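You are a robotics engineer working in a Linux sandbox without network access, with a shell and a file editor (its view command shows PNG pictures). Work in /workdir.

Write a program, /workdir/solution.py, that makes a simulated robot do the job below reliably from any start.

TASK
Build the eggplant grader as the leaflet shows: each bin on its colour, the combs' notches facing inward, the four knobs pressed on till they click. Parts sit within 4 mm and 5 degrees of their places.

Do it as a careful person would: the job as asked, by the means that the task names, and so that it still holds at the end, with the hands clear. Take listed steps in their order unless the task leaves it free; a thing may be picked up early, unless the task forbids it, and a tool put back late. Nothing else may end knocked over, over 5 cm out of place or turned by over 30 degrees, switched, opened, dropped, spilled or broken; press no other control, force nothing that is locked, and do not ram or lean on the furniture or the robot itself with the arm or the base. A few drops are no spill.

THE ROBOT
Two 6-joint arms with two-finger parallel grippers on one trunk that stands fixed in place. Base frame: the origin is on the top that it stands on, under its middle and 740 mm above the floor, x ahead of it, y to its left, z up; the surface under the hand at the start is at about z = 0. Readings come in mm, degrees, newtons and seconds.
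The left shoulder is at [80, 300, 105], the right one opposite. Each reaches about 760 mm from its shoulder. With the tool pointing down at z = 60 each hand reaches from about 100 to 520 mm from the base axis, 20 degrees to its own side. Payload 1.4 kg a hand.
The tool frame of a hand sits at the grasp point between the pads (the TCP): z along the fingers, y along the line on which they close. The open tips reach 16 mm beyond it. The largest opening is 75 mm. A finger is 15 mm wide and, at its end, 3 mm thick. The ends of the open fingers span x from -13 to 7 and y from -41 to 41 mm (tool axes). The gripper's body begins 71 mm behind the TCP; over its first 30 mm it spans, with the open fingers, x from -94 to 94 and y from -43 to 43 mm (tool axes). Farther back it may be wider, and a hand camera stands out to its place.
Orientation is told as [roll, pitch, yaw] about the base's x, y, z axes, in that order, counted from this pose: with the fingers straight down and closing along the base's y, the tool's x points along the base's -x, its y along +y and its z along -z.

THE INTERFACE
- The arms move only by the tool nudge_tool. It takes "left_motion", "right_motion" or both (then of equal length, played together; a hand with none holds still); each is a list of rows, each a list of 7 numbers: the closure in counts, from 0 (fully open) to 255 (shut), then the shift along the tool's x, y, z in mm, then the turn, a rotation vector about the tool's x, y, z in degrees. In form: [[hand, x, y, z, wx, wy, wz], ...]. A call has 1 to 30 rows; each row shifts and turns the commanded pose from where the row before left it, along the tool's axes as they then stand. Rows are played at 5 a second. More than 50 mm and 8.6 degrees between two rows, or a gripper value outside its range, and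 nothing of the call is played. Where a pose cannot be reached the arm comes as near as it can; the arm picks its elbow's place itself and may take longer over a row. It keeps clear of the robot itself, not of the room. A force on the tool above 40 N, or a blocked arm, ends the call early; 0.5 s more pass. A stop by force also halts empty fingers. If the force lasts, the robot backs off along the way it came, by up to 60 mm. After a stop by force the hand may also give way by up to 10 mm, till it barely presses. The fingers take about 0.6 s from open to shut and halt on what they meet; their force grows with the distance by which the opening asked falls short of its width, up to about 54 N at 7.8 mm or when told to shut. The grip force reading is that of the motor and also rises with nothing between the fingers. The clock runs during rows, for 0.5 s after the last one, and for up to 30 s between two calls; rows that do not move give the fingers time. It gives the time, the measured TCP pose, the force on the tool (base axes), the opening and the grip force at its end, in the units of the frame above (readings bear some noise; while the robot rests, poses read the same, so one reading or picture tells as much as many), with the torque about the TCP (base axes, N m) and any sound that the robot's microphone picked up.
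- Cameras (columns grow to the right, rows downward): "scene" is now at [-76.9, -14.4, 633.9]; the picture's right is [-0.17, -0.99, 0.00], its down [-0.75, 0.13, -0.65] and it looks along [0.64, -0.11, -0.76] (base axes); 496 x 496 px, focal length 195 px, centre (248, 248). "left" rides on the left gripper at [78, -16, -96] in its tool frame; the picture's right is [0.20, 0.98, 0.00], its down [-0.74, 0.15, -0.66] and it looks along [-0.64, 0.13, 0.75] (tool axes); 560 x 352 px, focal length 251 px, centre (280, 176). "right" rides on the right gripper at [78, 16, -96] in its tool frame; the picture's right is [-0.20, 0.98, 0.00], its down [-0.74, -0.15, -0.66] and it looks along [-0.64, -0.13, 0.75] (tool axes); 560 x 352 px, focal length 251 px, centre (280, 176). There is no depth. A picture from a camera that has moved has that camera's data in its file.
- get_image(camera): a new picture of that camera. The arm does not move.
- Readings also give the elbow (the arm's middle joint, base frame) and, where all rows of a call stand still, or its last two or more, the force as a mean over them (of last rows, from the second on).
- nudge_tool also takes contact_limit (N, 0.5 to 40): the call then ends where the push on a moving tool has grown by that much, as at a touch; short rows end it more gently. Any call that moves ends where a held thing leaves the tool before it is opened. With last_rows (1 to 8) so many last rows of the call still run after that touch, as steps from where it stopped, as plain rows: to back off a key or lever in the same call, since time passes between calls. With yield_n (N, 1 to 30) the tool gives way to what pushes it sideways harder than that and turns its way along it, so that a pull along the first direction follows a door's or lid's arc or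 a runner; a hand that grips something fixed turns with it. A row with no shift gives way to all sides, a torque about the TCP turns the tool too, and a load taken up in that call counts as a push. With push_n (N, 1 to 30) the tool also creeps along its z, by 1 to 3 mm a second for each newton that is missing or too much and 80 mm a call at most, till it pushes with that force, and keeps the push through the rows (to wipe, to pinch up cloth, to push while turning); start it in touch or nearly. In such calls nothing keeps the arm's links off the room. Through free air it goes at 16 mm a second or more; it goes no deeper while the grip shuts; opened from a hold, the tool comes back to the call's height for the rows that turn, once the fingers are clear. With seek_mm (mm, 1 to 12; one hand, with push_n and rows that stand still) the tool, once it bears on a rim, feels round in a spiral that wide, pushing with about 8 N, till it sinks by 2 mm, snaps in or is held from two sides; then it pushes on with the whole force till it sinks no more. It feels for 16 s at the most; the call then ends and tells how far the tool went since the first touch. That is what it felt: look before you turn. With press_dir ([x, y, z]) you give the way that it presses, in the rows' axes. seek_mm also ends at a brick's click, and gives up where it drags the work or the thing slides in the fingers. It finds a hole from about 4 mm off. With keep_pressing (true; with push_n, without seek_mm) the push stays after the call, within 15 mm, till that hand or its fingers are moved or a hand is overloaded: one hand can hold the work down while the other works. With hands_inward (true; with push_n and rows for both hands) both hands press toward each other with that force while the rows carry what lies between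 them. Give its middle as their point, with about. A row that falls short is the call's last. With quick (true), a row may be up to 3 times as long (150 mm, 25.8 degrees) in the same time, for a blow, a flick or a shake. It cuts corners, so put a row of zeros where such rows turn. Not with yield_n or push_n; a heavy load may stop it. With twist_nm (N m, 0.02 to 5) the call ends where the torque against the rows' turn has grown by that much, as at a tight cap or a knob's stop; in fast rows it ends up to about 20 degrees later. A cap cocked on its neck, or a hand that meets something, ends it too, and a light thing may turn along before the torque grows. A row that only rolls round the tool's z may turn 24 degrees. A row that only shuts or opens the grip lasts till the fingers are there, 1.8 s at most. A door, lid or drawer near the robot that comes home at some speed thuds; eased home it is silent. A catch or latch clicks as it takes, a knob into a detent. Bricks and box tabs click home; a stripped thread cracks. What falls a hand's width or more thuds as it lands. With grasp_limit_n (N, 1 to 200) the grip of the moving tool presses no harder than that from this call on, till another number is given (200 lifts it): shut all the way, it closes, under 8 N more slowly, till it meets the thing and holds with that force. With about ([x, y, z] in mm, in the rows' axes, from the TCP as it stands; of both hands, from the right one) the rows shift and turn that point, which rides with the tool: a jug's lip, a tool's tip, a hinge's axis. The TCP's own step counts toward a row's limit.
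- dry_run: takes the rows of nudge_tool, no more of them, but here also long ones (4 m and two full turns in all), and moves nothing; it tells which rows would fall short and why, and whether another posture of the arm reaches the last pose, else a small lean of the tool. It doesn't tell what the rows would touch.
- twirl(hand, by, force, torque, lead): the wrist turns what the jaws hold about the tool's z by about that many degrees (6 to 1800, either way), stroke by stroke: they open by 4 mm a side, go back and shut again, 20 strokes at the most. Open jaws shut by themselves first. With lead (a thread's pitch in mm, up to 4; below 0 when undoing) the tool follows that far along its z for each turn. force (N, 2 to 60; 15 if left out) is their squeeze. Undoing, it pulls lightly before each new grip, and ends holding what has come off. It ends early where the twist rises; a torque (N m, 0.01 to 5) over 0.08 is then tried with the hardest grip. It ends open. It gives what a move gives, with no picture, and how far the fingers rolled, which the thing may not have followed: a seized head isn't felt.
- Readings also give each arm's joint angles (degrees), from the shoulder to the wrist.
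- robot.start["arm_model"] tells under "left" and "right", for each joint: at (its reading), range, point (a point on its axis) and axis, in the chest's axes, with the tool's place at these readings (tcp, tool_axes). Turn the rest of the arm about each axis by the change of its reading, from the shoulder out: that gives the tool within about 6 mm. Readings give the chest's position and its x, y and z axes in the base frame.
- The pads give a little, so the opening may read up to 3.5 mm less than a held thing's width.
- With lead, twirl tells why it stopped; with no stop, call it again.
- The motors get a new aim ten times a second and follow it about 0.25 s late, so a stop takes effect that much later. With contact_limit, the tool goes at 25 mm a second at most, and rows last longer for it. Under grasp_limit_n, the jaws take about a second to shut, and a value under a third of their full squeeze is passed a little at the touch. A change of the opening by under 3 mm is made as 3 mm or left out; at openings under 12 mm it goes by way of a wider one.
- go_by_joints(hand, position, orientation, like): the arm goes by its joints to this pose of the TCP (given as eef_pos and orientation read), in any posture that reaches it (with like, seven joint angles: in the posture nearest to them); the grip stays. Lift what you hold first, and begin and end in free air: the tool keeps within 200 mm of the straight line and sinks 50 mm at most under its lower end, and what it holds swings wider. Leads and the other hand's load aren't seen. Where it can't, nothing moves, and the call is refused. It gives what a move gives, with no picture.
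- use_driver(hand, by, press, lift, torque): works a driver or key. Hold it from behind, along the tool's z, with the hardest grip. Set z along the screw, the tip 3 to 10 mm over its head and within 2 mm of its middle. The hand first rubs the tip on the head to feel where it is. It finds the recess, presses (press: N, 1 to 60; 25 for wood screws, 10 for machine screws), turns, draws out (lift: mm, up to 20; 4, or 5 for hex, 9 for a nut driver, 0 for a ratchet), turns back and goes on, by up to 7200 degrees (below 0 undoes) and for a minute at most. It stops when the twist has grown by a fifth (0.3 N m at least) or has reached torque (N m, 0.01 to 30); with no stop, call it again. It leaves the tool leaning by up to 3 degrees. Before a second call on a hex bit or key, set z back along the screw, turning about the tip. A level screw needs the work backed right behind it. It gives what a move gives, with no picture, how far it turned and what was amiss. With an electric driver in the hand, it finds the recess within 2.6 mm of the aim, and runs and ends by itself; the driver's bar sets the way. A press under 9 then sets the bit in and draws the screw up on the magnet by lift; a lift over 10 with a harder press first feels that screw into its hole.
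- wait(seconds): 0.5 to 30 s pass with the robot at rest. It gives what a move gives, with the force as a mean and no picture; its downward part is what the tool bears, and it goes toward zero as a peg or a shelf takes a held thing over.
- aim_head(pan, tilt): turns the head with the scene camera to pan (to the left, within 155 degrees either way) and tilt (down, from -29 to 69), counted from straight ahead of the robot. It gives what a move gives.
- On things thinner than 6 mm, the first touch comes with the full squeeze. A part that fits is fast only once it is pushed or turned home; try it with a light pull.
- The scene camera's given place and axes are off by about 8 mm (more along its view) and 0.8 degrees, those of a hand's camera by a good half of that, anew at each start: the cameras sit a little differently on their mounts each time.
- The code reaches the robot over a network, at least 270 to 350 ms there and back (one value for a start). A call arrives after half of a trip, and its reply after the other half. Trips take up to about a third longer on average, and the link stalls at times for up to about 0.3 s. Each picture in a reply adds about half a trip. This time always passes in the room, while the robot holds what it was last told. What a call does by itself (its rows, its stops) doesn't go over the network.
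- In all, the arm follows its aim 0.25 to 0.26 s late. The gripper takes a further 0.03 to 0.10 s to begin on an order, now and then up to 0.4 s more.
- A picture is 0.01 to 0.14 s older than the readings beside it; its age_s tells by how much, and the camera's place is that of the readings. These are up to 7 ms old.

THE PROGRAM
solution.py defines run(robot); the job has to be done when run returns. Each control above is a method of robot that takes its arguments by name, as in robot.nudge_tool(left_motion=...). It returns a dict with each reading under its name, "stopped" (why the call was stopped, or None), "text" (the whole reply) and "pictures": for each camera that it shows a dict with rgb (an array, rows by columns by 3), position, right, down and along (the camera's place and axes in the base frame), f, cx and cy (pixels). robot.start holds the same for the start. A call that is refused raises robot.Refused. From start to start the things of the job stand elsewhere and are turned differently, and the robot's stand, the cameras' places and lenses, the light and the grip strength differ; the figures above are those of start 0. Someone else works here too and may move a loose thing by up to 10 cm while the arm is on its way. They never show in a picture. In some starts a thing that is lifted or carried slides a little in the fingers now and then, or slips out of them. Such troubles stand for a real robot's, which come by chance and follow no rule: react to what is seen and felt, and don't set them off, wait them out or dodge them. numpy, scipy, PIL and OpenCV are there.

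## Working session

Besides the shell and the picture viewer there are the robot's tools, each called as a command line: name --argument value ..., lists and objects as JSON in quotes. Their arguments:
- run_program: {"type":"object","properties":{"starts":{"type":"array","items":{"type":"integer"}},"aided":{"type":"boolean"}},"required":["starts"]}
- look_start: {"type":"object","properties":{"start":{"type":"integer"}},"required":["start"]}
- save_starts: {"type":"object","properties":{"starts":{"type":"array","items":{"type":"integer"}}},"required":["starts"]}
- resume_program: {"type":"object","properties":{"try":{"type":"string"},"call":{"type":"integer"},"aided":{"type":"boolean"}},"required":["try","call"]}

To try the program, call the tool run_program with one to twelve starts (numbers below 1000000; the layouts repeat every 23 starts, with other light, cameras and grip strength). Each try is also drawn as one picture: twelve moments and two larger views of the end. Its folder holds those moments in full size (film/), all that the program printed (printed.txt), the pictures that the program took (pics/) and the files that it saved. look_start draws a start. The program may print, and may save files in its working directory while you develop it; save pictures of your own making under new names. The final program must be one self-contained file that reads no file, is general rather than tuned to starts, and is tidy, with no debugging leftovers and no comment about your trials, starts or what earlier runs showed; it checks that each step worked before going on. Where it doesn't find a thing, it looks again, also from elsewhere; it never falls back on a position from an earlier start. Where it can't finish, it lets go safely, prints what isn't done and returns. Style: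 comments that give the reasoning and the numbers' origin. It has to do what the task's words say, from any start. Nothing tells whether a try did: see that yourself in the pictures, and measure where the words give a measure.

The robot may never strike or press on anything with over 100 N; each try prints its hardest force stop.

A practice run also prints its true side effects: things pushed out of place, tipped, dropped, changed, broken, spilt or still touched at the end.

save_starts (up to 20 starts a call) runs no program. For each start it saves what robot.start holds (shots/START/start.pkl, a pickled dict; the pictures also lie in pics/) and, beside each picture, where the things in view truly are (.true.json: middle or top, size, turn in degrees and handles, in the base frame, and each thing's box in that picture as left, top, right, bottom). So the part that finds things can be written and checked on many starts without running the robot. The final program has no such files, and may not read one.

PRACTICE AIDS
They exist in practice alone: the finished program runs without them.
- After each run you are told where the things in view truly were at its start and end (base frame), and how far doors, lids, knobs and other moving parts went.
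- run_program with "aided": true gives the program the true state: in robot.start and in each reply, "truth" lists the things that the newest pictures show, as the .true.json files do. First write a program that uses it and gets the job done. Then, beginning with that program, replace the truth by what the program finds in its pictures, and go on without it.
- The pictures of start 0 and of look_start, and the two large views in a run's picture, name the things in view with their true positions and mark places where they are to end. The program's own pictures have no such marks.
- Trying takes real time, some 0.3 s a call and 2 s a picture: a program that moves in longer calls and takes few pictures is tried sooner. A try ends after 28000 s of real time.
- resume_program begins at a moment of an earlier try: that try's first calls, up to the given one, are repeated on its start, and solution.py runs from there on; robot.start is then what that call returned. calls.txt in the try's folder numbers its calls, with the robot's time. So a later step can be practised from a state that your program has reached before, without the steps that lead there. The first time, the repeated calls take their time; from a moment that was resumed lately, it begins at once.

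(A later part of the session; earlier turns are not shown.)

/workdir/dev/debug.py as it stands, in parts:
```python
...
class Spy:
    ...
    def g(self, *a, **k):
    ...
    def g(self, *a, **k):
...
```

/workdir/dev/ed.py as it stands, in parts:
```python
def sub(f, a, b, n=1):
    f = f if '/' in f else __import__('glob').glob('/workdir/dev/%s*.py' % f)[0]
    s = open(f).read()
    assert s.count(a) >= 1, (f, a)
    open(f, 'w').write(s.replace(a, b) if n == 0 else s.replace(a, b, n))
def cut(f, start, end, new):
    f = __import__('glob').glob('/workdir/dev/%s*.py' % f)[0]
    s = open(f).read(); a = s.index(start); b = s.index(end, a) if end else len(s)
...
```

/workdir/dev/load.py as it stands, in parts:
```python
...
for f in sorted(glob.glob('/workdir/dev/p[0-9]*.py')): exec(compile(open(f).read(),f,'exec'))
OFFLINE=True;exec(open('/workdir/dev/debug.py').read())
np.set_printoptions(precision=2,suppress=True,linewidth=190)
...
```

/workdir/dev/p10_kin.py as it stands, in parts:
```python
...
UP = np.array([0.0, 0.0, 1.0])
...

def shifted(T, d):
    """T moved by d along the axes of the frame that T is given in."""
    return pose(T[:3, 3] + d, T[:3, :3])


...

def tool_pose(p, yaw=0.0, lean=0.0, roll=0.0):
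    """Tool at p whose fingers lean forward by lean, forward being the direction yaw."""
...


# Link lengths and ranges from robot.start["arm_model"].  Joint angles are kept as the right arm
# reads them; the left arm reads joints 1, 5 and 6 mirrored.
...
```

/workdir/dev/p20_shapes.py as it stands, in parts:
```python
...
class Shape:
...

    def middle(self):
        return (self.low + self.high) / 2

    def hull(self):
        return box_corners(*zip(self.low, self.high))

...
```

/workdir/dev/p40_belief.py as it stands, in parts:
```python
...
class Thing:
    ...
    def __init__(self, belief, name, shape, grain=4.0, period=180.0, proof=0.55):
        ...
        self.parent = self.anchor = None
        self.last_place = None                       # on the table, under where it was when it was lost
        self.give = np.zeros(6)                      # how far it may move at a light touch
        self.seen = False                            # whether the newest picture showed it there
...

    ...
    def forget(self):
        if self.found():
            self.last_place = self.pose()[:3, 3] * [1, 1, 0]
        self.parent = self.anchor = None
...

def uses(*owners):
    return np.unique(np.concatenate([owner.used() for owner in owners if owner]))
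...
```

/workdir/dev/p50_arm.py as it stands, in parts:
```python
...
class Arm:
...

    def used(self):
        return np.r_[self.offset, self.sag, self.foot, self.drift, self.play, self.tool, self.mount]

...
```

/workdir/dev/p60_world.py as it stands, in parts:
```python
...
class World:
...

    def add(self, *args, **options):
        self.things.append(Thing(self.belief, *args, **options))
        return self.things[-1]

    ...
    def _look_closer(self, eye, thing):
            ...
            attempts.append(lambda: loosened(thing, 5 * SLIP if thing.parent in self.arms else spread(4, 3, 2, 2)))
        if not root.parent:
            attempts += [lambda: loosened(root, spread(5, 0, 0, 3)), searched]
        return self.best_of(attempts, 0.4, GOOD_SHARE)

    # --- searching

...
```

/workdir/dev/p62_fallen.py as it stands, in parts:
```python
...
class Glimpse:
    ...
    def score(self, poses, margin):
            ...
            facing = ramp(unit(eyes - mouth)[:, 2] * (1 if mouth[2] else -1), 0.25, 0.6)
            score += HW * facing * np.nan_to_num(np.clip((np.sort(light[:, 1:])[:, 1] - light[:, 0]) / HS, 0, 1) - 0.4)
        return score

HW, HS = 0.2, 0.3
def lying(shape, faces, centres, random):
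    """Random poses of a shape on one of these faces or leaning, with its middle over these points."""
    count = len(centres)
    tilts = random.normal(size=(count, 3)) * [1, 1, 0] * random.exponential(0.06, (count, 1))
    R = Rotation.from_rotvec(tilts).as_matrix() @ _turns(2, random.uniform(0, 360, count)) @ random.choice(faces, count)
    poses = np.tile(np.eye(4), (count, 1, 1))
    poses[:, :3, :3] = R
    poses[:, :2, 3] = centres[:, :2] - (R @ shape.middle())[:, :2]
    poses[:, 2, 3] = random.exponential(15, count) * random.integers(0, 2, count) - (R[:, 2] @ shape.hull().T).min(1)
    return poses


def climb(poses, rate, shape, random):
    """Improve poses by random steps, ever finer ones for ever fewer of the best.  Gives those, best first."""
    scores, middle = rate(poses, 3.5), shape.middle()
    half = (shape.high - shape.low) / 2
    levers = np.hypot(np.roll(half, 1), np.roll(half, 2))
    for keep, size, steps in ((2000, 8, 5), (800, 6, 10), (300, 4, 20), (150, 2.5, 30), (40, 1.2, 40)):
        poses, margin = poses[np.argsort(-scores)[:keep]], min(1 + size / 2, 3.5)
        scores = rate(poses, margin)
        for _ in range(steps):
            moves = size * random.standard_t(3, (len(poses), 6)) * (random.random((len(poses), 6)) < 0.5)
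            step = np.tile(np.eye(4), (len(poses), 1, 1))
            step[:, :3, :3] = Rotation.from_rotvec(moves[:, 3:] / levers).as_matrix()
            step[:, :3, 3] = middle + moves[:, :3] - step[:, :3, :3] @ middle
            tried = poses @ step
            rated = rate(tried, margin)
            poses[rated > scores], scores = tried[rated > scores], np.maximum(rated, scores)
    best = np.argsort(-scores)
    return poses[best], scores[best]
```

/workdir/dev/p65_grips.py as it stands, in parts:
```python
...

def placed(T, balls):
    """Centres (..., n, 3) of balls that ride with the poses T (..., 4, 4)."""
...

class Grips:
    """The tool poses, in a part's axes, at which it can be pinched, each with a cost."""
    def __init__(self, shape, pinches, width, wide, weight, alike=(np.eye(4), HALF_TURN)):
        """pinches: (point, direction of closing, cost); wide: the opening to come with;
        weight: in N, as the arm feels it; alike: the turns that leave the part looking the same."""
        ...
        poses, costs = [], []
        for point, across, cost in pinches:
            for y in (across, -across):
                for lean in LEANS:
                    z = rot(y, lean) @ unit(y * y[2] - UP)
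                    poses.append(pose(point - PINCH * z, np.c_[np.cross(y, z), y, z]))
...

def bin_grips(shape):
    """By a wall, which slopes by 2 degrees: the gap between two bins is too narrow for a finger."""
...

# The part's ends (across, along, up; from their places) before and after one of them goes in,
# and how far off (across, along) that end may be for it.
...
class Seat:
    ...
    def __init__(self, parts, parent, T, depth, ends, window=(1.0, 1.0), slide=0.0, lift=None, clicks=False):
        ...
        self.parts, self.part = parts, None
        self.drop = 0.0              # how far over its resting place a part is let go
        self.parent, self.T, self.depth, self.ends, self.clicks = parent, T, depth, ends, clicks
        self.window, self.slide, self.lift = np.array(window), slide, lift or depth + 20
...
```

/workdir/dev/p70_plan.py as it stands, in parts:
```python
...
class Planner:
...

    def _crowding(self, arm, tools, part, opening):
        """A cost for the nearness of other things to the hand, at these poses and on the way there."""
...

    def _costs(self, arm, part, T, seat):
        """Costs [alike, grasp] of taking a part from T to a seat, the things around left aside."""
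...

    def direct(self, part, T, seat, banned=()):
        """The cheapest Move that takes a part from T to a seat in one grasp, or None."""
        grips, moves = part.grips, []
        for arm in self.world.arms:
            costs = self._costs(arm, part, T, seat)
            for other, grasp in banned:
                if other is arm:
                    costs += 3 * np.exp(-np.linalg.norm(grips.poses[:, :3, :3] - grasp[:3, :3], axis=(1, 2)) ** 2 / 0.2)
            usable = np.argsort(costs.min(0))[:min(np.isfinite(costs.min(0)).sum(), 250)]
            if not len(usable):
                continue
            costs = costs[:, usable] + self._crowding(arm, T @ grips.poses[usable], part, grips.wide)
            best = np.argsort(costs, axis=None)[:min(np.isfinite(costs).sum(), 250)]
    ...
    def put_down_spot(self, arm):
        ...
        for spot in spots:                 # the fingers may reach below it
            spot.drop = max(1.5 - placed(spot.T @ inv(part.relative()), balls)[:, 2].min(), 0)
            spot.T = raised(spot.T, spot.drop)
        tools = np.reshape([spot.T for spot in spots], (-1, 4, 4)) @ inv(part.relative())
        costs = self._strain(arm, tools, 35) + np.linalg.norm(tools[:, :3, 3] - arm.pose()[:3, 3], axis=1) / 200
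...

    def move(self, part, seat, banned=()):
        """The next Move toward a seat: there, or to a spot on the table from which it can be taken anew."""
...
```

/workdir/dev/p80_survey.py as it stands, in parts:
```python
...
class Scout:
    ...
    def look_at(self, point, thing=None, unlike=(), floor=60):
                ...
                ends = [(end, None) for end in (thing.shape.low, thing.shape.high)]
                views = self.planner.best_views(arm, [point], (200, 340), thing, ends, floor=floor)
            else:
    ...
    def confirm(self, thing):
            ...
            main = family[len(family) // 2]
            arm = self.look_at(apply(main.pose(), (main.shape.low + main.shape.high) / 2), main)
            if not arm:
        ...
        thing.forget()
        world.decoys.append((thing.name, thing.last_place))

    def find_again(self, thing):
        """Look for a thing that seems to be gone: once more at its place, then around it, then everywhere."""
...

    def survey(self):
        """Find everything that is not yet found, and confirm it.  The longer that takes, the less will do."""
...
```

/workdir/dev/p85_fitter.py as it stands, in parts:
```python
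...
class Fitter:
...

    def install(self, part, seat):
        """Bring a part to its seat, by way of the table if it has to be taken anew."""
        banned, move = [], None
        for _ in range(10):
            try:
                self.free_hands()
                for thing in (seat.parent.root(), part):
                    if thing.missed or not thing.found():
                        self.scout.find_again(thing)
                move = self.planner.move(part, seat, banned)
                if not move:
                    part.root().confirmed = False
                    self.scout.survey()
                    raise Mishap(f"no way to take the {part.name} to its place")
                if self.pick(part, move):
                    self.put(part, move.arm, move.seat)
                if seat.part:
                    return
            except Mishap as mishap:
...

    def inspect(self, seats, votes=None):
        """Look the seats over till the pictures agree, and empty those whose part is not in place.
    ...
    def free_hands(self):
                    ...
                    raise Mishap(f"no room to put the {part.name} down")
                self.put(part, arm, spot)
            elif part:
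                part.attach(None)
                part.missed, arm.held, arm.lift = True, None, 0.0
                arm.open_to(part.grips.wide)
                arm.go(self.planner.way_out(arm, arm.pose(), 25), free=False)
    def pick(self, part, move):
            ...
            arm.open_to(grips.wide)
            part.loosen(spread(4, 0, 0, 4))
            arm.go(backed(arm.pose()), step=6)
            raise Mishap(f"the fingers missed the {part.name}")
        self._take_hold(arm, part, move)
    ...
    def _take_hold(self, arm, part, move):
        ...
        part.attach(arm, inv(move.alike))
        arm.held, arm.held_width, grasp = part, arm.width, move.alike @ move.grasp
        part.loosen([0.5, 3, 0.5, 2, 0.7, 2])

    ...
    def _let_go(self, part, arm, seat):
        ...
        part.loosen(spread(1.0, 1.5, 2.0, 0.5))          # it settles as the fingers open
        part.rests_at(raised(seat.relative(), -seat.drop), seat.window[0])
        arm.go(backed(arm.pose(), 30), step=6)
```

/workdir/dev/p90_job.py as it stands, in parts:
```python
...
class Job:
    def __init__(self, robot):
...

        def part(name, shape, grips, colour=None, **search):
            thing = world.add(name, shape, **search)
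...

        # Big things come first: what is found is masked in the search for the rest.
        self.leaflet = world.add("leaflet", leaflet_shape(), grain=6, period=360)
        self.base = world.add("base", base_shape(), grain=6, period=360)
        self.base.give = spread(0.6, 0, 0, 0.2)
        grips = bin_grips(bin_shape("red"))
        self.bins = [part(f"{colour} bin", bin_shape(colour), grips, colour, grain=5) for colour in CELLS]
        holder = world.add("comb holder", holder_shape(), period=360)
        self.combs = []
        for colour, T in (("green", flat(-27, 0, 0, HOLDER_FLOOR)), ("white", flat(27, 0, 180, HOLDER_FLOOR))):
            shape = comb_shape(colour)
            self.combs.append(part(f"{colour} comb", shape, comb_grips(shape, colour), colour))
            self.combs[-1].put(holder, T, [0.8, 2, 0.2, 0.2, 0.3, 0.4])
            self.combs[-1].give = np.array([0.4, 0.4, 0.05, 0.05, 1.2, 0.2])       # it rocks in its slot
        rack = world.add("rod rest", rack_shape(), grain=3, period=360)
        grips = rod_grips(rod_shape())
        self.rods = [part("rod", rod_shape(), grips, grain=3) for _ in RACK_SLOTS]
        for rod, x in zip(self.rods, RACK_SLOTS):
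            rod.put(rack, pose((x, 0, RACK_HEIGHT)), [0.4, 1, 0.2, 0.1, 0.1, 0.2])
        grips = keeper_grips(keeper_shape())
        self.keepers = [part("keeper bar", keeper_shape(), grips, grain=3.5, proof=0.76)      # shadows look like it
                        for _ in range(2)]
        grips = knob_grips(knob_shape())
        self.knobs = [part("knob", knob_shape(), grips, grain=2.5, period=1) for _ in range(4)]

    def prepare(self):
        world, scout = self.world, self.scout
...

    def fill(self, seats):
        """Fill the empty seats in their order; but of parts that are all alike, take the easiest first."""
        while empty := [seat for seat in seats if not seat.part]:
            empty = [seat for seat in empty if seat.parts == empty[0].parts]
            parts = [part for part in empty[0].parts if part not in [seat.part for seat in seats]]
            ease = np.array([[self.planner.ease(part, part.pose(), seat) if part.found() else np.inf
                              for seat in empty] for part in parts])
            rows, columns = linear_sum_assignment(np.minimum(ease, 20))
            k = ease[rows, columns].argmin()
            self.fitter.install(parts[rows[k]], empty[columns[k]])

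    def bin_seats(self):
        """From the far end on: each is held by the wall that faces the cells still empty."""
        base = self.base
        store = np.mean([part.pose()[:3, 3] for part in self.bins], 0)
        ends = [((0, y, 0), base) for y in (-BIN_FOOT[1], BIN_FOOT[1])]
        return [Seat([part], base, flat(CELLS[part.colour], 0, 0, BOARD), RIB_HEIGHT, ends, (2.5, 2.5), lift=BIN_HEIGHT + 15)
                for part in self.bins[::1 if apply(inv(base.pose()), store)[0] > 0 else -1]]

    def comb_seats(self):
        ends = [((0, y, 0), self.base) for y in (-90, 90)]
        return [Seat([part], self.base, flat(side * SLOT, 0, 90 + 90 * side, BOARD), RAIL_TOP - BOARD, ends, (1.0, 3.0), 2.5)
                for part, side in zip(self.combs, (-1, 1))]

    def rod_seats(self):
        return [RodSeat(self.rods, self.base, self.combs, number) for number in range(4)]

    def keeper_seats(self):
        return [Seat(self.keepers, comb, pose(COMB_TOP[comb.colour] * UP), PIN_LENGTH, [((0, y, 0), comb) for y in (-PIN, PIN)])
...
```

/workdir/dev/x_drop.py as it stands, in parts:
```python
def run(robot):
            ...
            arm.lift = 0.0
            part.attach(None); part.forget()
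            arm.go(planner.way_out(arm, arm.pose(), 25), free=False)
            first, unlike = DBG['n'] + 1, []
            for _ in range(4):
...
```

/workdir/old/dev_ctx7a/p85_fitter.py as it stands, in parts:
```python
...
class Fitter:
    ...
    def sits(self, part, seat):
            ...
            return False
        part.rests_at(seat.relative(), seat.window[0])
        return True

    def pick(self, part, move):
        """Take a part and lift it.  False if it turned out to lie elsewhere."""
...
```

View /workdir/v/a.png

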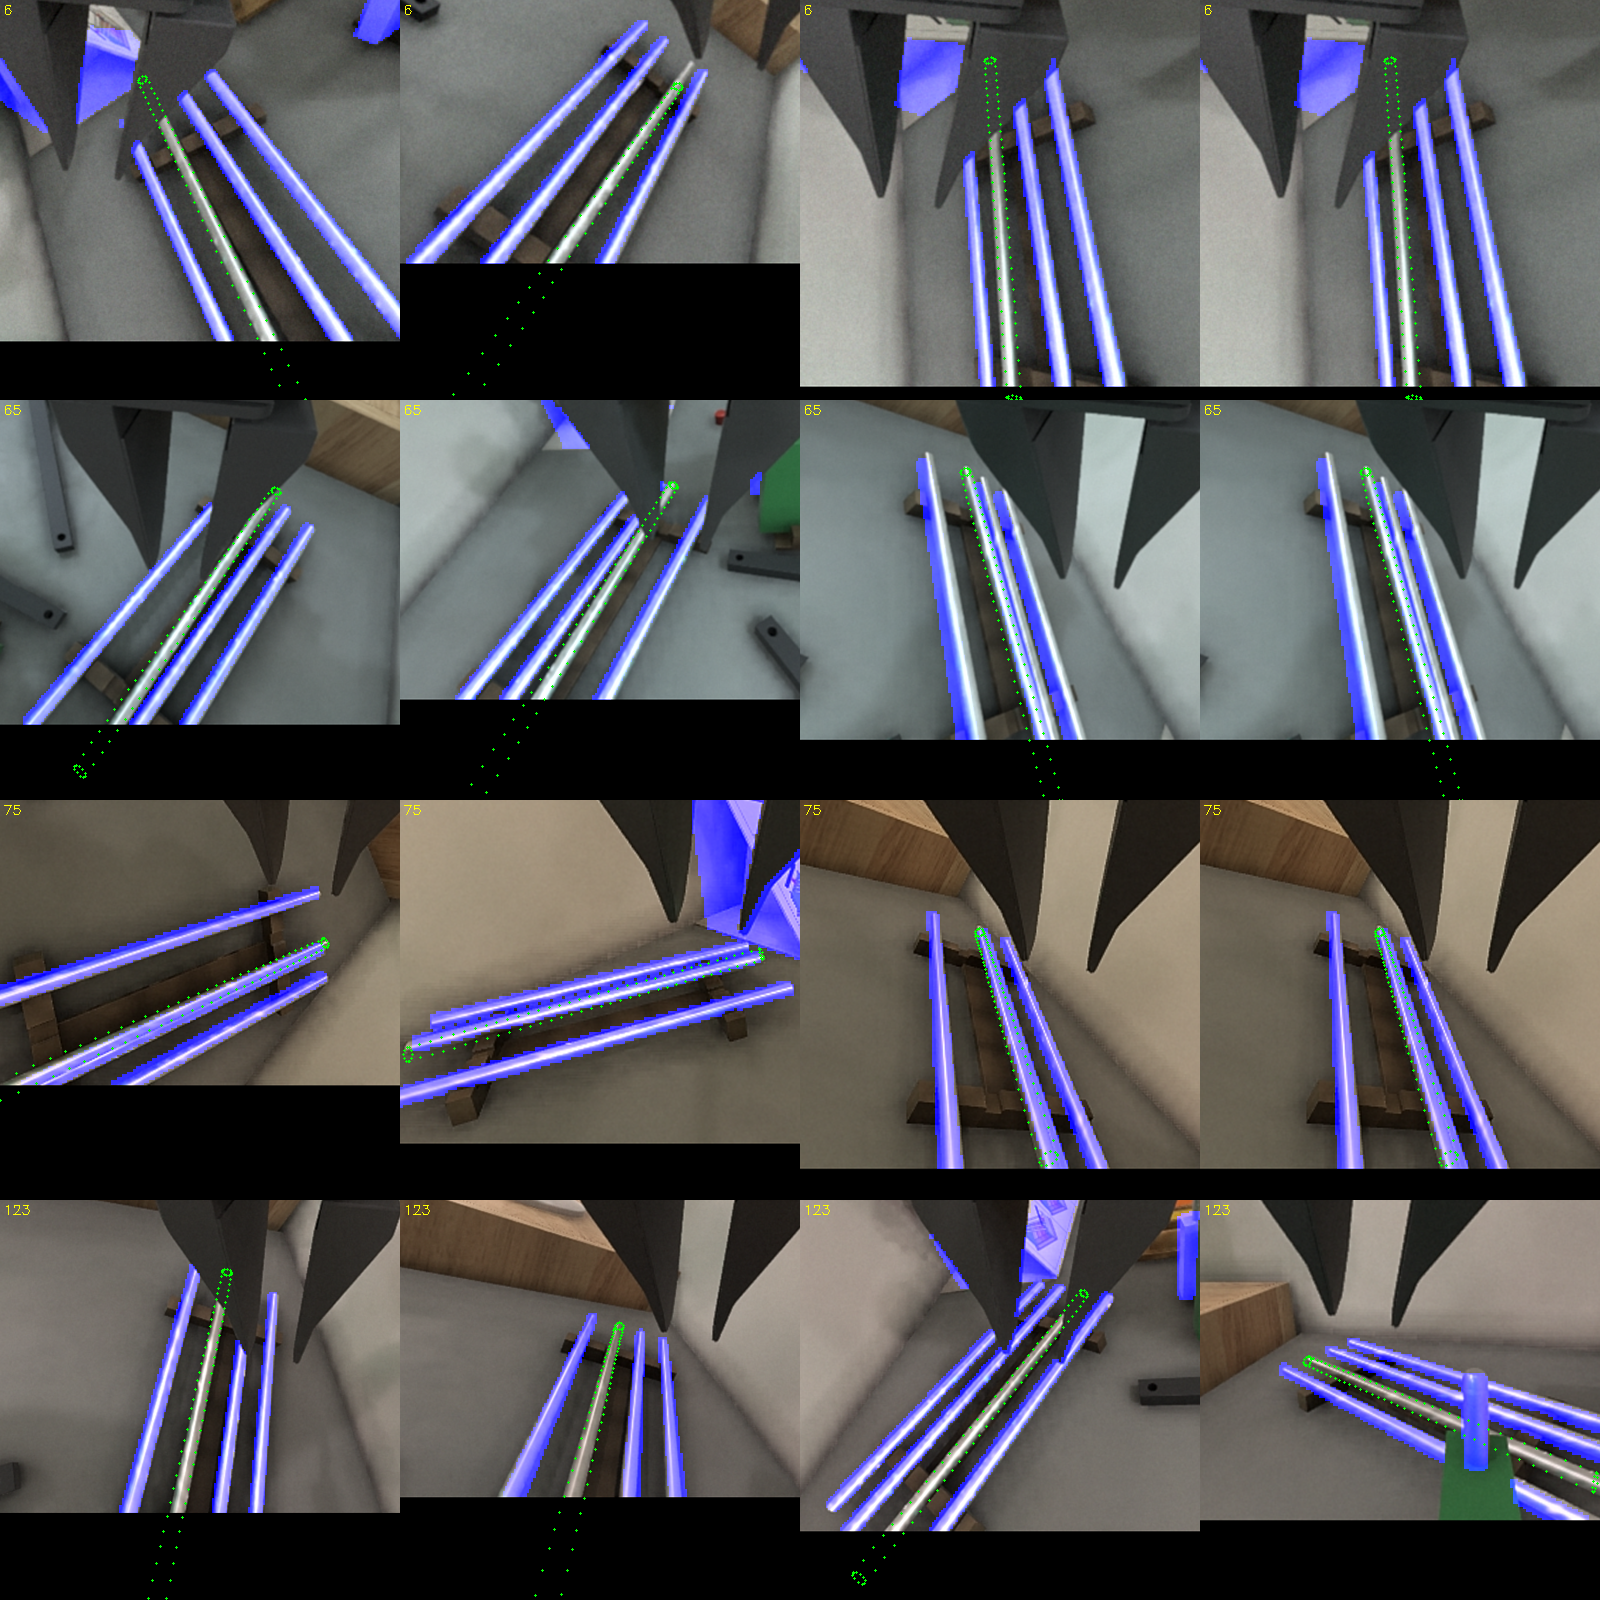

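```bash
cd /workdir && python3 - <<'E'
exec(open('/workdir/dev/ed.py').read())
sub('p62',"score += HW * facing * np.nan_to_num(np.clip((np.sort(light[:, 1:])[:, 1] - light[:, 0]) / HS, 0, 1) - 0.4)",
"score += 0.2 * facing * np.nan_to_num(ramp(np.sort(light[:, 1:])[:, 1] - light[:, 0], 0, 0.3) - 0.4)")
cut('p62',"HW, HS = 0.2","",'''def lying(shape, faces, centres, random):
    """Random poses of a shape with its middle over these points: on one of its faces or leaning, yawed by up to 90."""
    count = len(centres)
    tilts = random.normal(size=(count, 3)) * [1, 1, 0] * random.exponential(0.06, (count, 1))
    R = Rotation.from_rotvec(tilts).as_matrix() @ turns(2, random.uniform(-90, 90, count)) @ random.choice(faces, count)
    poses = np.tile(np.eye(4), (count, 1, 1))
    poses[:, :3, :3] = R
    poses[:, :2, 3] = centres[:, :2] - (R @ shape.middle())[:, :2]
    poses[:, 2, 3] = random.exponential(15, count) * random.integers(0, 2, count) - (R[:, 2] @ shape.hull().T).min(1)
    return poses


def best_pose(glimpses, shape, faces, poses, random):
    """The pose that the glimpses bear out best, and its score.

    The poses given are improved by random steps, ever finer ones for ever fewer of the best.
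    """
    def rate(T, margin):
        # Other things being equal, it lies flat and on the table.
        tilt = np.degrees(np.arccos(np.clip((T[:, 2, :3] @ faces[:, 2].T).max(1), -1, 1)))
        height = np.abs(placed(T, shape.hull())[..., 2].min(1))
        return np.mean([g.score(T, margin) for g in glimpses], 0) - 0.02 * np.sqrt(tilt) - 0.01 * np.sqrt(height)

    scores, middle, half = rate(poses, 3.5), shape.middle(), (shape.high - shape.low) / 2
    levers = np.hypot(np.roll(half, 1), np.roll(half, 2))
    for keep, size, steps in ((2000, 8, 5), (800, 6, 10), (300, 4, 20), (150, 2.5, 30), (40, 1.2, 40)):
        poses, margin = poses[np.argsort(-scores)[:keep]], min(1 + size / 2, 3.5)
        scores = rate(poses, margin)
        for _ in range(steps):
            moves = size * random.standard_t(3, (len(poses), 6)) * random.integers(0, 2, (len(poses), 6))
            step = np.tile(np.eye(4), (len(poses), 1, 1))
            step[:, :3, :3] = Rotation.from_rotvec(moves[:, 3:] / levers).as_matrix()
            step[:, :3, 3] = middle + moves[:, :3] - step[:, :3, :3] @ middle
            tried = poses @ step
            rated = rate(tried, margin)
            poses[rated > scores], scores = tried[rated > scores], np.maximum(rated, scores)
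    return poses[scores.argmax()], scores.max()
''')
sub('p10',"_turns","turns",0)
sub('p10',"""def shifted(T, d):
    \"\"\"T moved by d along the axes of the frame that T is given in.\"\"\"
    return pose(T[:3, 3] + d, T[:3, :3])
""",'''def placed(T, points):
    """Points (n, 3 or more) that ride with each of the poses T (..., 4, 4), as (..., n, 3)."""
    return points[:, :3] @ np.swapaxes(T[..., :3, :3], -1, -2) + T[..., None, :3, 3]
''')
cut('p10',"def tool_pose","# Link lengths","")
cut('p65',"def placed","class Grips","")
open('/workdir/dev/debug.py','a').write('''
def shifted(T, d): return pose(T[:3, 3] + d, T[:3, :3])
def tool_pose(p, yaw=0.0, lean=0.0, roll=0.0): return pose(p, rot("z", yaw) @ rot("y", -lean) @ rot("x", roll) @ DOWN)
''')
# --- belief
sub('p40',"""        self.last_place = None                       # on the table, under where it was when it was lost
""","""        self.last_pose = None                        # where it was when it was lost
""")
sub('p40',"self.last_place = self.pose()[:3, 3] * [1, 1, 0]","self.last_pose = self.pose()")
sub('p40',"""    def used(self):
        return np.r_[self.block, self.parent""","""    def middle(self):
        return apply(self.pose(), self.shape.middle())

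    def used(self):
        return np.r_[self.block, self.parent""")
sub('p40',"""def uses(*owners):""",'''class Part(Thing):
    """A thing that is to be built in."""

    def __init__(self, belief, name, shape, grips, colour=None, topples=False, **search):
        super().__init__(belief, name, shape, **search)
        self.grips, self.colour = grips, colour
        # How it may lie after a fall, in its own axes' terms: upright, or on its side with x up
        self.faces = np.array([np.eye(3)] + [rot("z", yaw) @ rot("y", -90) for yaw in (0, 180) * topples])
        self.fallen = False                          # whether it lies where it may be in the way
        self.failures = []                           # the Moves that went wrong, or None where there was none

    def toppled(self):
        return len(self.faces) > 1 and self.pose()[2, 2] < 0.7


def uses(*owners):''')
# --- world
sub('p60',"""    def add(self, *args, **options):
        self.things.append(Thing(self.belief, *args, **options))
""","""    def add(self, kind, *args, **options):
        self.things.append(kind(self.belief, *args, **options))
""")
sub('p60',"""        if not root.parent:
            attempts += [lambda: loosened(root, spread(5, 0, 0, 3)), searched]
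""","""        if not root.parent:
            attempts.append(lambda: loosened(root, spread(5, 0, 0, 3)))
        if not isinstance(root, Part):             # a part may lie on something, which one picture does not tell
            attempts.append(searched)
""")
# --- grips
sub('p65','''"""pinches: (point, direction of closing, cost); wide''','''"""pinches: (point, direction of closing, that of the fingers, cost); wide''')
sub('p65',"""        for point, across, cost in pinches:""","""        for point, across, along, cost in pinches:""")
sub('p65',"z = rot(y, lean) @ unit(y * y[2] - UP)","z = rot(y, lean) @ along")
cut('p65',"def bin_grips","# The part's ends",'''def from_above(point, R, cost):
    """A pinch whose fingers close along R's x and point against its z."""
    return np.array(point, float), R[:, 0], -R[:, 2], cost


def bin_grips(shape):
    """By a wall, which slopes by 2 degrees: the gap between two bins is too narrow for a finger."""
    pinches = []
    for k in (-1, 1):
        pinches += [from_above((k * 26.35, y, 30), rot("y", 2 * k), abs(y) / 40) for y in (-30, -15, 0, 15, 30)]
        pinches += [from_above((x, k * 73.8, 30), rot("x", -2.4 * k) @ rot("z", 90), 2.0) for x in (-10, 0, 10)]
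    return Grips(shape, pinches, 3.0, 24.0, 0.5)


def comb_grips(shape, colour):
    """Below the pockets; the farther from the middle, the more its weight twists it in the fingers."""
    pinches = [from_above((0, y, COMB_TOP[colour] - 21), np.eye(3), (y / 28) ** 2) for y in range(-50, 51, 10)]
    return Grips(shape, pinches, 16.0, 34.0, COMB_TOP[colour] / 44, [np.eye(4)])


def rod_grips(shape):
    """Near the middle; with the very tips only if it lies on the table or close to another."""
    pinches = [from_above(rot("y", roll) @ (0, y, z), rot("y", roll), (y / 25) ** 2 + (roll / 45) ** 2 + z)
               for y in range(-60, 61, 15) for z, step in ((0, 10), (3.5, 40), (5, 20)) for roll in range(-40, 41, step)]
    return Grips(shape, pinches, 2 * ROD_RADIUS, 22.0, 0.6,
                 [pose(R=rot("z", end) @ rot("y", roll)) for end in (0, 180) for roll in range(-80, 81, 10)])


def keeper_grips(shape):
    pinches = [from_above((0, y, z), np.eye(3), (y / 40) ** 2 + (z - 8.5) / 4)
               for y in range(-60, 61, 15) for z in (8.5, 10, 11.5)]
    pinches += [from_above((5, y, KEEPER_HEIGHT / 2), rot("y", 90), 3 + (y / 40) ** 2) for y in range(-60, 61, 30)]      # toppled
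    return Grips(shape, pinches, 16.0, 34.0, 0.4)


def knob_grips(shape):
    pinches = [from_above(z * UP, rot("z", yaw), (z - 9) / 4) for yaw in range(0, 180, 15) for z in (9, 10.5, 12)]
    pinches += [from_above((x, 0, 9), rot("y", 90) @ rot("z", 90), 3 + x / 2) for x in (1.5, 3)]      # toppled
    return Grips(shape, pinches, 2 * KNOB_RADIUS, 36.0, 0.0, [flat(0, 0, yaw) for yaw in range(0, 360, 15)])


''')
sub('p65',"""        self.drop = 0.0              # how far over its resting place a part is let go
""","""        self.falls = False           # whether a part is let go before it rests
""")
# --- planner
cut('p70',"    def _crowding","    def _costs",'''    def _crowding(self, arm, tools, part, opening, least=2.0):
        """A cost for the nearness of other things to the hand, at these poses and on the way there."""
        q = arm.solve(np.array([backed(tools, back) for back in (0, 20, BACK_OFF)]))
        with self.world.other(arm).imagined_at(REST):
            others = self.world.other(arm).balls()[:3]
        room = self.clearance(arm, q, opening, [part], floor=-8, others=others).reshape(3, -1).min(0)
        balls = hand_balls(arm.name, opening)
        lowest = (placed(tools, balls)[..., 2] - 1.2 * balls[:, 3]).min(1)
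        return np.where((room > least) & (lowest > 0.5), 2 * ramp(room, 9, 2) + 3 * np.maximum(2 - room, 0), np.inf)

''')
sub('p70',"""    def direct(self, part, T, seat, banned=()):
        \"\"\"The cheapest Move that takes a part from T to a seat in one grasp, or None.\"\"\"
        grips, moves = part.grips, []
""","""    def direct(self, part, T, seat, failures=()):
        \"\"\"The cheapest Move that takes a part from T to a seat in one grasp, or None.

        It avoids grasps that have failed.  Each time that there was none, the fingers may crowd the neighbours more.
        \"\"\"
        grips, moves, least = part.grips, [], max(2.0 - 2 * failures.count(None), -4.0)
""")
sub('p70',"""            for other, grasp in banned:
                if other is arm:
                    costs += 3 * np.exp(-np.linalg.norm(grips.poses[:, :3, :3] - grasp[:3, :3], axis=(1, 2)) ** 2 / 0.2)
""","""            for grasp in (failed.grasp for failed in failures if failed and failed.arm is arm):
                costs += 3 * np.exp(-np.linalg.norm(grips.poses[:, :3, :3] - grasp[:3, :3], axis=(1, 2)) ** 2 / 0.2)
""")
sub('p70',"T @ grips.poses[usable], part, grips.wide)","T @ grips.poses[usable], part, grips.wide, least)")
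sub('p70',"""            spot.drop = max(1.5 - placed(spot.T @ inv(part.relative()), balls)[:, 2].min(), 0)
            spot.T = raised(spot.T, spot.drop)
""","""            drop = max(1.5 - placed(spot.T @ inv(part.relative()), balls)[:, 2].min(), 0)
            spot.T, spot.falls = raised(spot.T, drop), drop > 0
""")
cut('p70',"    def move(self, part, seat","",'''    def tip(self, part):
        """A Move that rolls a toppled part past its point of balance (45 degrees) and lets it fall on its foot."""
        T, options = part.pose(), []
        for spot in self.free_spots(part):
            tilt, drop = self.random.uniform([10, 1], [36, 10])
            spot.T, spot.falls = spot.T @ pose(R=rot("y", -tilt)), True
            spot.T = raised(spot.T, drop - apply(spot.T, part.shape.hull())[:, 2].min())
            options.append((self.ease(part, T, spot) + tilt / 15 + drop / 3, spot))
        moves = (self.direct(part, T, spot, part.failures) for _, spot in sorted(options, key=lambda pair: pair[0])[:60])
        return next(filter(None, moves), None)

    def move(self, part, seat):
        """The next Move toward a seat: there, or to a spot on the table from which it can be taken anew."""
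        if part.toppled():
            return self.tip(part)
        T = part.pose()
        best = self.direct(part, T, seat, part.failures)
        if best and best.cost < 6:
            return best

        def promise(spot):
            return self.ease(part, T, spot) + self.ease(part, spot.pose(), seat)

        spots = self.free_spots(part, 3000 if len(part.grips.alike) < 3 else 100)
        for hope, k in sorted((promise(spot), k) for k, spot in enumerate(spots))[:12]:
            if best and hope + 4 > best.cost:
                break
            first, second = self.direct(part, T, spots[k], part.failures), self.direct(part, spots[k].pose(), seat)
            if first and second and (not best or first.cost + second.cost + 4 < best.cost):
                best = first._replace(cost=first.cost + second.cost + 4)
        return best
''')
# --- scout
sub('p80',"views = self.planner.best_views(arm, [point], (200, 340), thing, ends, floor=floor)","views = self.planner.best_views(arm, [point], (200, 340), thing, ends, unlike=unlike, floor=floor)")
sub('p80',"arm = self.look_at(apply(main.pose(), (main.shape.low + main.shape.high) / 2), main)","arm = self.look_at(main.middle(), main)")
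sub('p80',"thing.name, thing.last_place))","thing.name, thing.last_pose[:2, 3]))")
cut('p80',"    def find_again","    def survey",'''    def locate(self, part):
        """Find a part within some 200 mm of where it was lost, however it lies.  False if it is not there.

        The best guess so far is looked at from ever other sides, till two pictures in a row show it unchanged.
        """
        world, shape, last = self.world, part.shape, part.last_pose
        faces = rot("z", yaw_of(last)) @ part.faces          # no fall turns a comb's pockets round
        centre = apply(last, shape.middle()) * [1, 1, 0]
        angle = np.degrees(5 / np.linalg.norm(shape.high - shape.low))
        world.at_work, glimpses, proofs = [], [], 0
        for spot in [centre] * 3 + list(ring(centre, 140, 5)) * 2:
            guess = part.pose() if part.found() else None
            spot = part.middle() if part.found() else spot
            eye = self.look_at(spot, part.found() and part, [g.camera[:3, 3] for g in glimpses[-2:]], floor=100)
            seen = part.found() and part.seen
            part.forget()
            glimpses = glimpses[-4:] + [Glimpse(world, eye, shape)] if eye else glimpses[1:]
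            if not eye or len(glimpses) < 2:
                continue
            centres = world.random.choice([centre, spot], 30000) + 45 * world.random.standard_t(3, (30000, 3))
            poses = lying(shape, faces, centres, world.random)
            poses[:20] = poses[:20] if guess is None else guess
            T, score = best_pose(glimpses, shape, faces, poses, world.random)
            if score > UNSEEN_MARK + 0.07:
                part.put(None, T, spread(2, 1.5, min(angle, 2), angle))
            axis = np.linspace(shape.low * [0, 1, 0], shape.high * [0, 1, 0], 2) if part.period > 1 else [0 * UP, 18 * UP]
            steady = seen and part.found() and cdist(apply(T, axis), apply(guess, axis)).min(1).max() < 6
            proofs = (proofs + 1) * steady
            if proofs == 2:
                world.study(eye)
                part.confirmed = part.fallen = True
                return True
        part.forget()
        return False

    def find_again(self, thing):
        """Look for a thing that seems to be gone: once more at its place, then around it, then everywhere."""
        if thing.found():
            self.world.at_work = [thing]
            self.look_at(thing.middle(), thing)
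            if not thing.missed:
                return
        if thing.root().missed:
            thing = thing.root()
        for _ in range(2):
            thing.forget()
            if isinstance(thing, Part) and self.locate(thing):
                return
            self.overview(0.6)
            self.survey()
            if not isinstance(thing, Part):        # the survey takes everything to stand upright on the table
                return

''')
# --- fitter
cut('p85',"    def install(self","    def inspect",'''    def install(self, part, seat):
        """Bring a part to its seat, or else a step nearer to it."""
        move = None
        try:
            for thing in (seat.parent.root(), part):
                if thing.missed:
                    self.scout.find_again(thing)
            move = self.planner.move(part, seat)
            if not move:
                part.missed = True                 # it is worth another look
                raise Mishap(f"no way to take the {part.name} to its place")
            if self.pick(part, move):
                self.put(part, move.arm, move.seat)
        except Mishap:
            part.failures.append(move)
            raise

''')
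sub('p85',"""                part.attach(None)
                part.missed, arm.held, arm.lift = True, None, 0.0
""","""                part.forget()
                arm.held, arm.lift = None, 0.0
""")
sub('p85',"""                self.put(part, arm, spot)
""","""                self.put(part, arm, spot)
                part.forget()                      # it may not be the way up that it is believed to be
""")
sub('p85',"""            part.loosen(spread(4, 0, 0, 4))
            arm.go(backed(arm.pose()), step=6)
""","""            part.forget()
            arm.go(backed(arm.pose()), step=6)
""")
sub('p85',"""        arm.held, arm.held_width, grasp = part, arm.width, move.alike @ move.grasp
""","""        arm.held, arm.held_width, grasp, part.fallen = part, arm.width, move.alike @ move.grasp, False
""")
sub('p85',"""        part.rests_at(raised(seat.relative(), -seat.drop), seat.window[0])
""","""        part.rests_at(seat.relative(), seat.window[0])
        if seat.falls:
            part.forget()
""")
# --- job
cut('p90',"        def part(name","    def prepare",'''        # Big things come first: what is found is masked in the search for the rest.
        self.leaflet = world.add(Thing, "leaflet", leaflet_shape(), grain=6, period=360)
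        self.base = world.add(Thing, "base", base_shape(), grain=6, period=360)
        self.base.give = spread(0.6, 0, 0, 0.2)
        grips = bin_grips(bin_shape("red"))
        self.bins = [world.add(Part, f"{colour} bin", bin_shape(colour), grips, colour, grain=5) for colour in CELLS]
        holder = world.add(Thing, "comb holder", holder_shape(), period=360)
        self.combs = []
        for colour, T in (("green", flat(-27, 0, 0, HOLDER_FLOOR)), ("white", flat(27, 0, 180, HOLDER_FLOOR))):
            shape = comb_shape(colour)
            self.combs.append(world.add(Part, f"{colour} comb", shape, comb_grips(shape, colour), colour))
            self.combs[-1].put(holder, T, [0.8, 2, 0.2, 0.2, 0.3, 0.4])
            self.combs[-1].give = np.array([0.4, 0.4, 0.05, 0.05, 1.2, 0.2])       # it rocks in its slot
        rack = world.add(Thing, "rod rest", rack_shape(), grain=3, period=360)
        grips = rod_grips(rod_shape())
        self.rods = [world.add(Part, "rod", rod_shape(), grips, grain=3) for _ in RACK_SLOTS]
        for rod, x in zip(self.rods, RACK_SLOTS):
            rod.put(rack, pose((x, 0, RACK_HEIGHT)), [0.4, 1, 0.2, 0.1, 0.1, 0.2])
        grips = keeper_grips(keeper_shape())       # shadows look like a keeper bar, so it needs more proof
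        self.keepers = [world.add(Part, "keeper bar", keeper_shape(), grips, topples=True, grain=3.5, proof=0.76)
                        for _ in range(2)]
        grips = knob_grips(knob_shape())
        self.knobs = [world.add(Part, "knob", knob_shape(), grips, topples=True, grain=2.5, period=1) for _ in range(4)]

''')
cut('p90',"    def fill(self","    def bin_seats",'''    def fill(self, seats):
        """Fill the empty seats, and deal with whatever goes wrong on the way."""
        for _ in range(12 + 3 * len(seats)):
            if all(seat.part for seat in seats):
                return
            try:
                self.fitter.free_hands()
                for thing in self.world.things:
                    if thing.anchor is None:
                        self.scout.find_again(thing)
                self.fitter.install(*self.next_step(seats))
            except Mishap as mishap:
                print(f"{mishap}; trying anew")
        if not all(seat.part for seat in seats):
            raise Mishap("too many tries have failed")

    def next_step(self, seats):
        """The first empty seat and its part; but of parts that are all alike, a fallen one or else the easiest."""
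        empty = [seat for seat in seats if not seat.part]
        empty = [seat for seat in empty if seat.parts == empty[0].parts]
        parts = [part for part in empty[0].parts if part not in [seat.part for seat in seats]]
        ease = np.array([[min(self.planner.ease(part, part.pose(), seat), 20) + 12 * len(part.failures) - 40 * part.fallen
                          for seat in empty] for part in parts])
        rows, columns = linear_sum_assignment(ease)
        k = ease[rows, columns].argmin()
        return parts[rows[k]], empty[columns[k]]

''')
E
grep -n "last_place\|_turns\|\.drop\b" dev/p*.py dev/debug.py dev/t_sim.py dev/replay.py; cat dev/t_sim.py | head -60
```

```text
# python3 dev/t_sim.py x_name start : run that experiment on the offline stand-in, in /tmp/sim/START
import glob,pickle,json,sys,os,shutil
for f in sorted(glob.glob('/workdir/dev/p[0-9]*.py')): exec(compile(open(f).read(),f,'exec'))
import time
class Fake:
    def __init__(s,n): s.start=pickle.load(open(f'/workdir/shots/{n}/start.pkl','rb'))
exec('def truth'+open('/workdir/dev/load.py').read().split('def truth')[1])
exec(compile(open('/workdir/dev/sim.py').read(),'sim.py','exec'))
n=int(sys.argv[2]);d=f'/tmp/sim/{n}';shutil.rmtree(d,ignore_errors=True);os.makedirs(d);os.chdir(d)
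sim=Sim(n)
for f in ('debug',sys.argv[1]): exec(compile(open(f'/workdir/dev/{f}.py').read(),f,'exec'))
run(sim)
for t in sim.w.things[2:]:
    T=inv(sim.j.base.pose())@t.pose()
    if hasattr(t,'grips') and np.abs(T[:2,3]).max()<160: print(t.name,T[:3,3],'%.1f'%yaw_of(T),end='; ')
```

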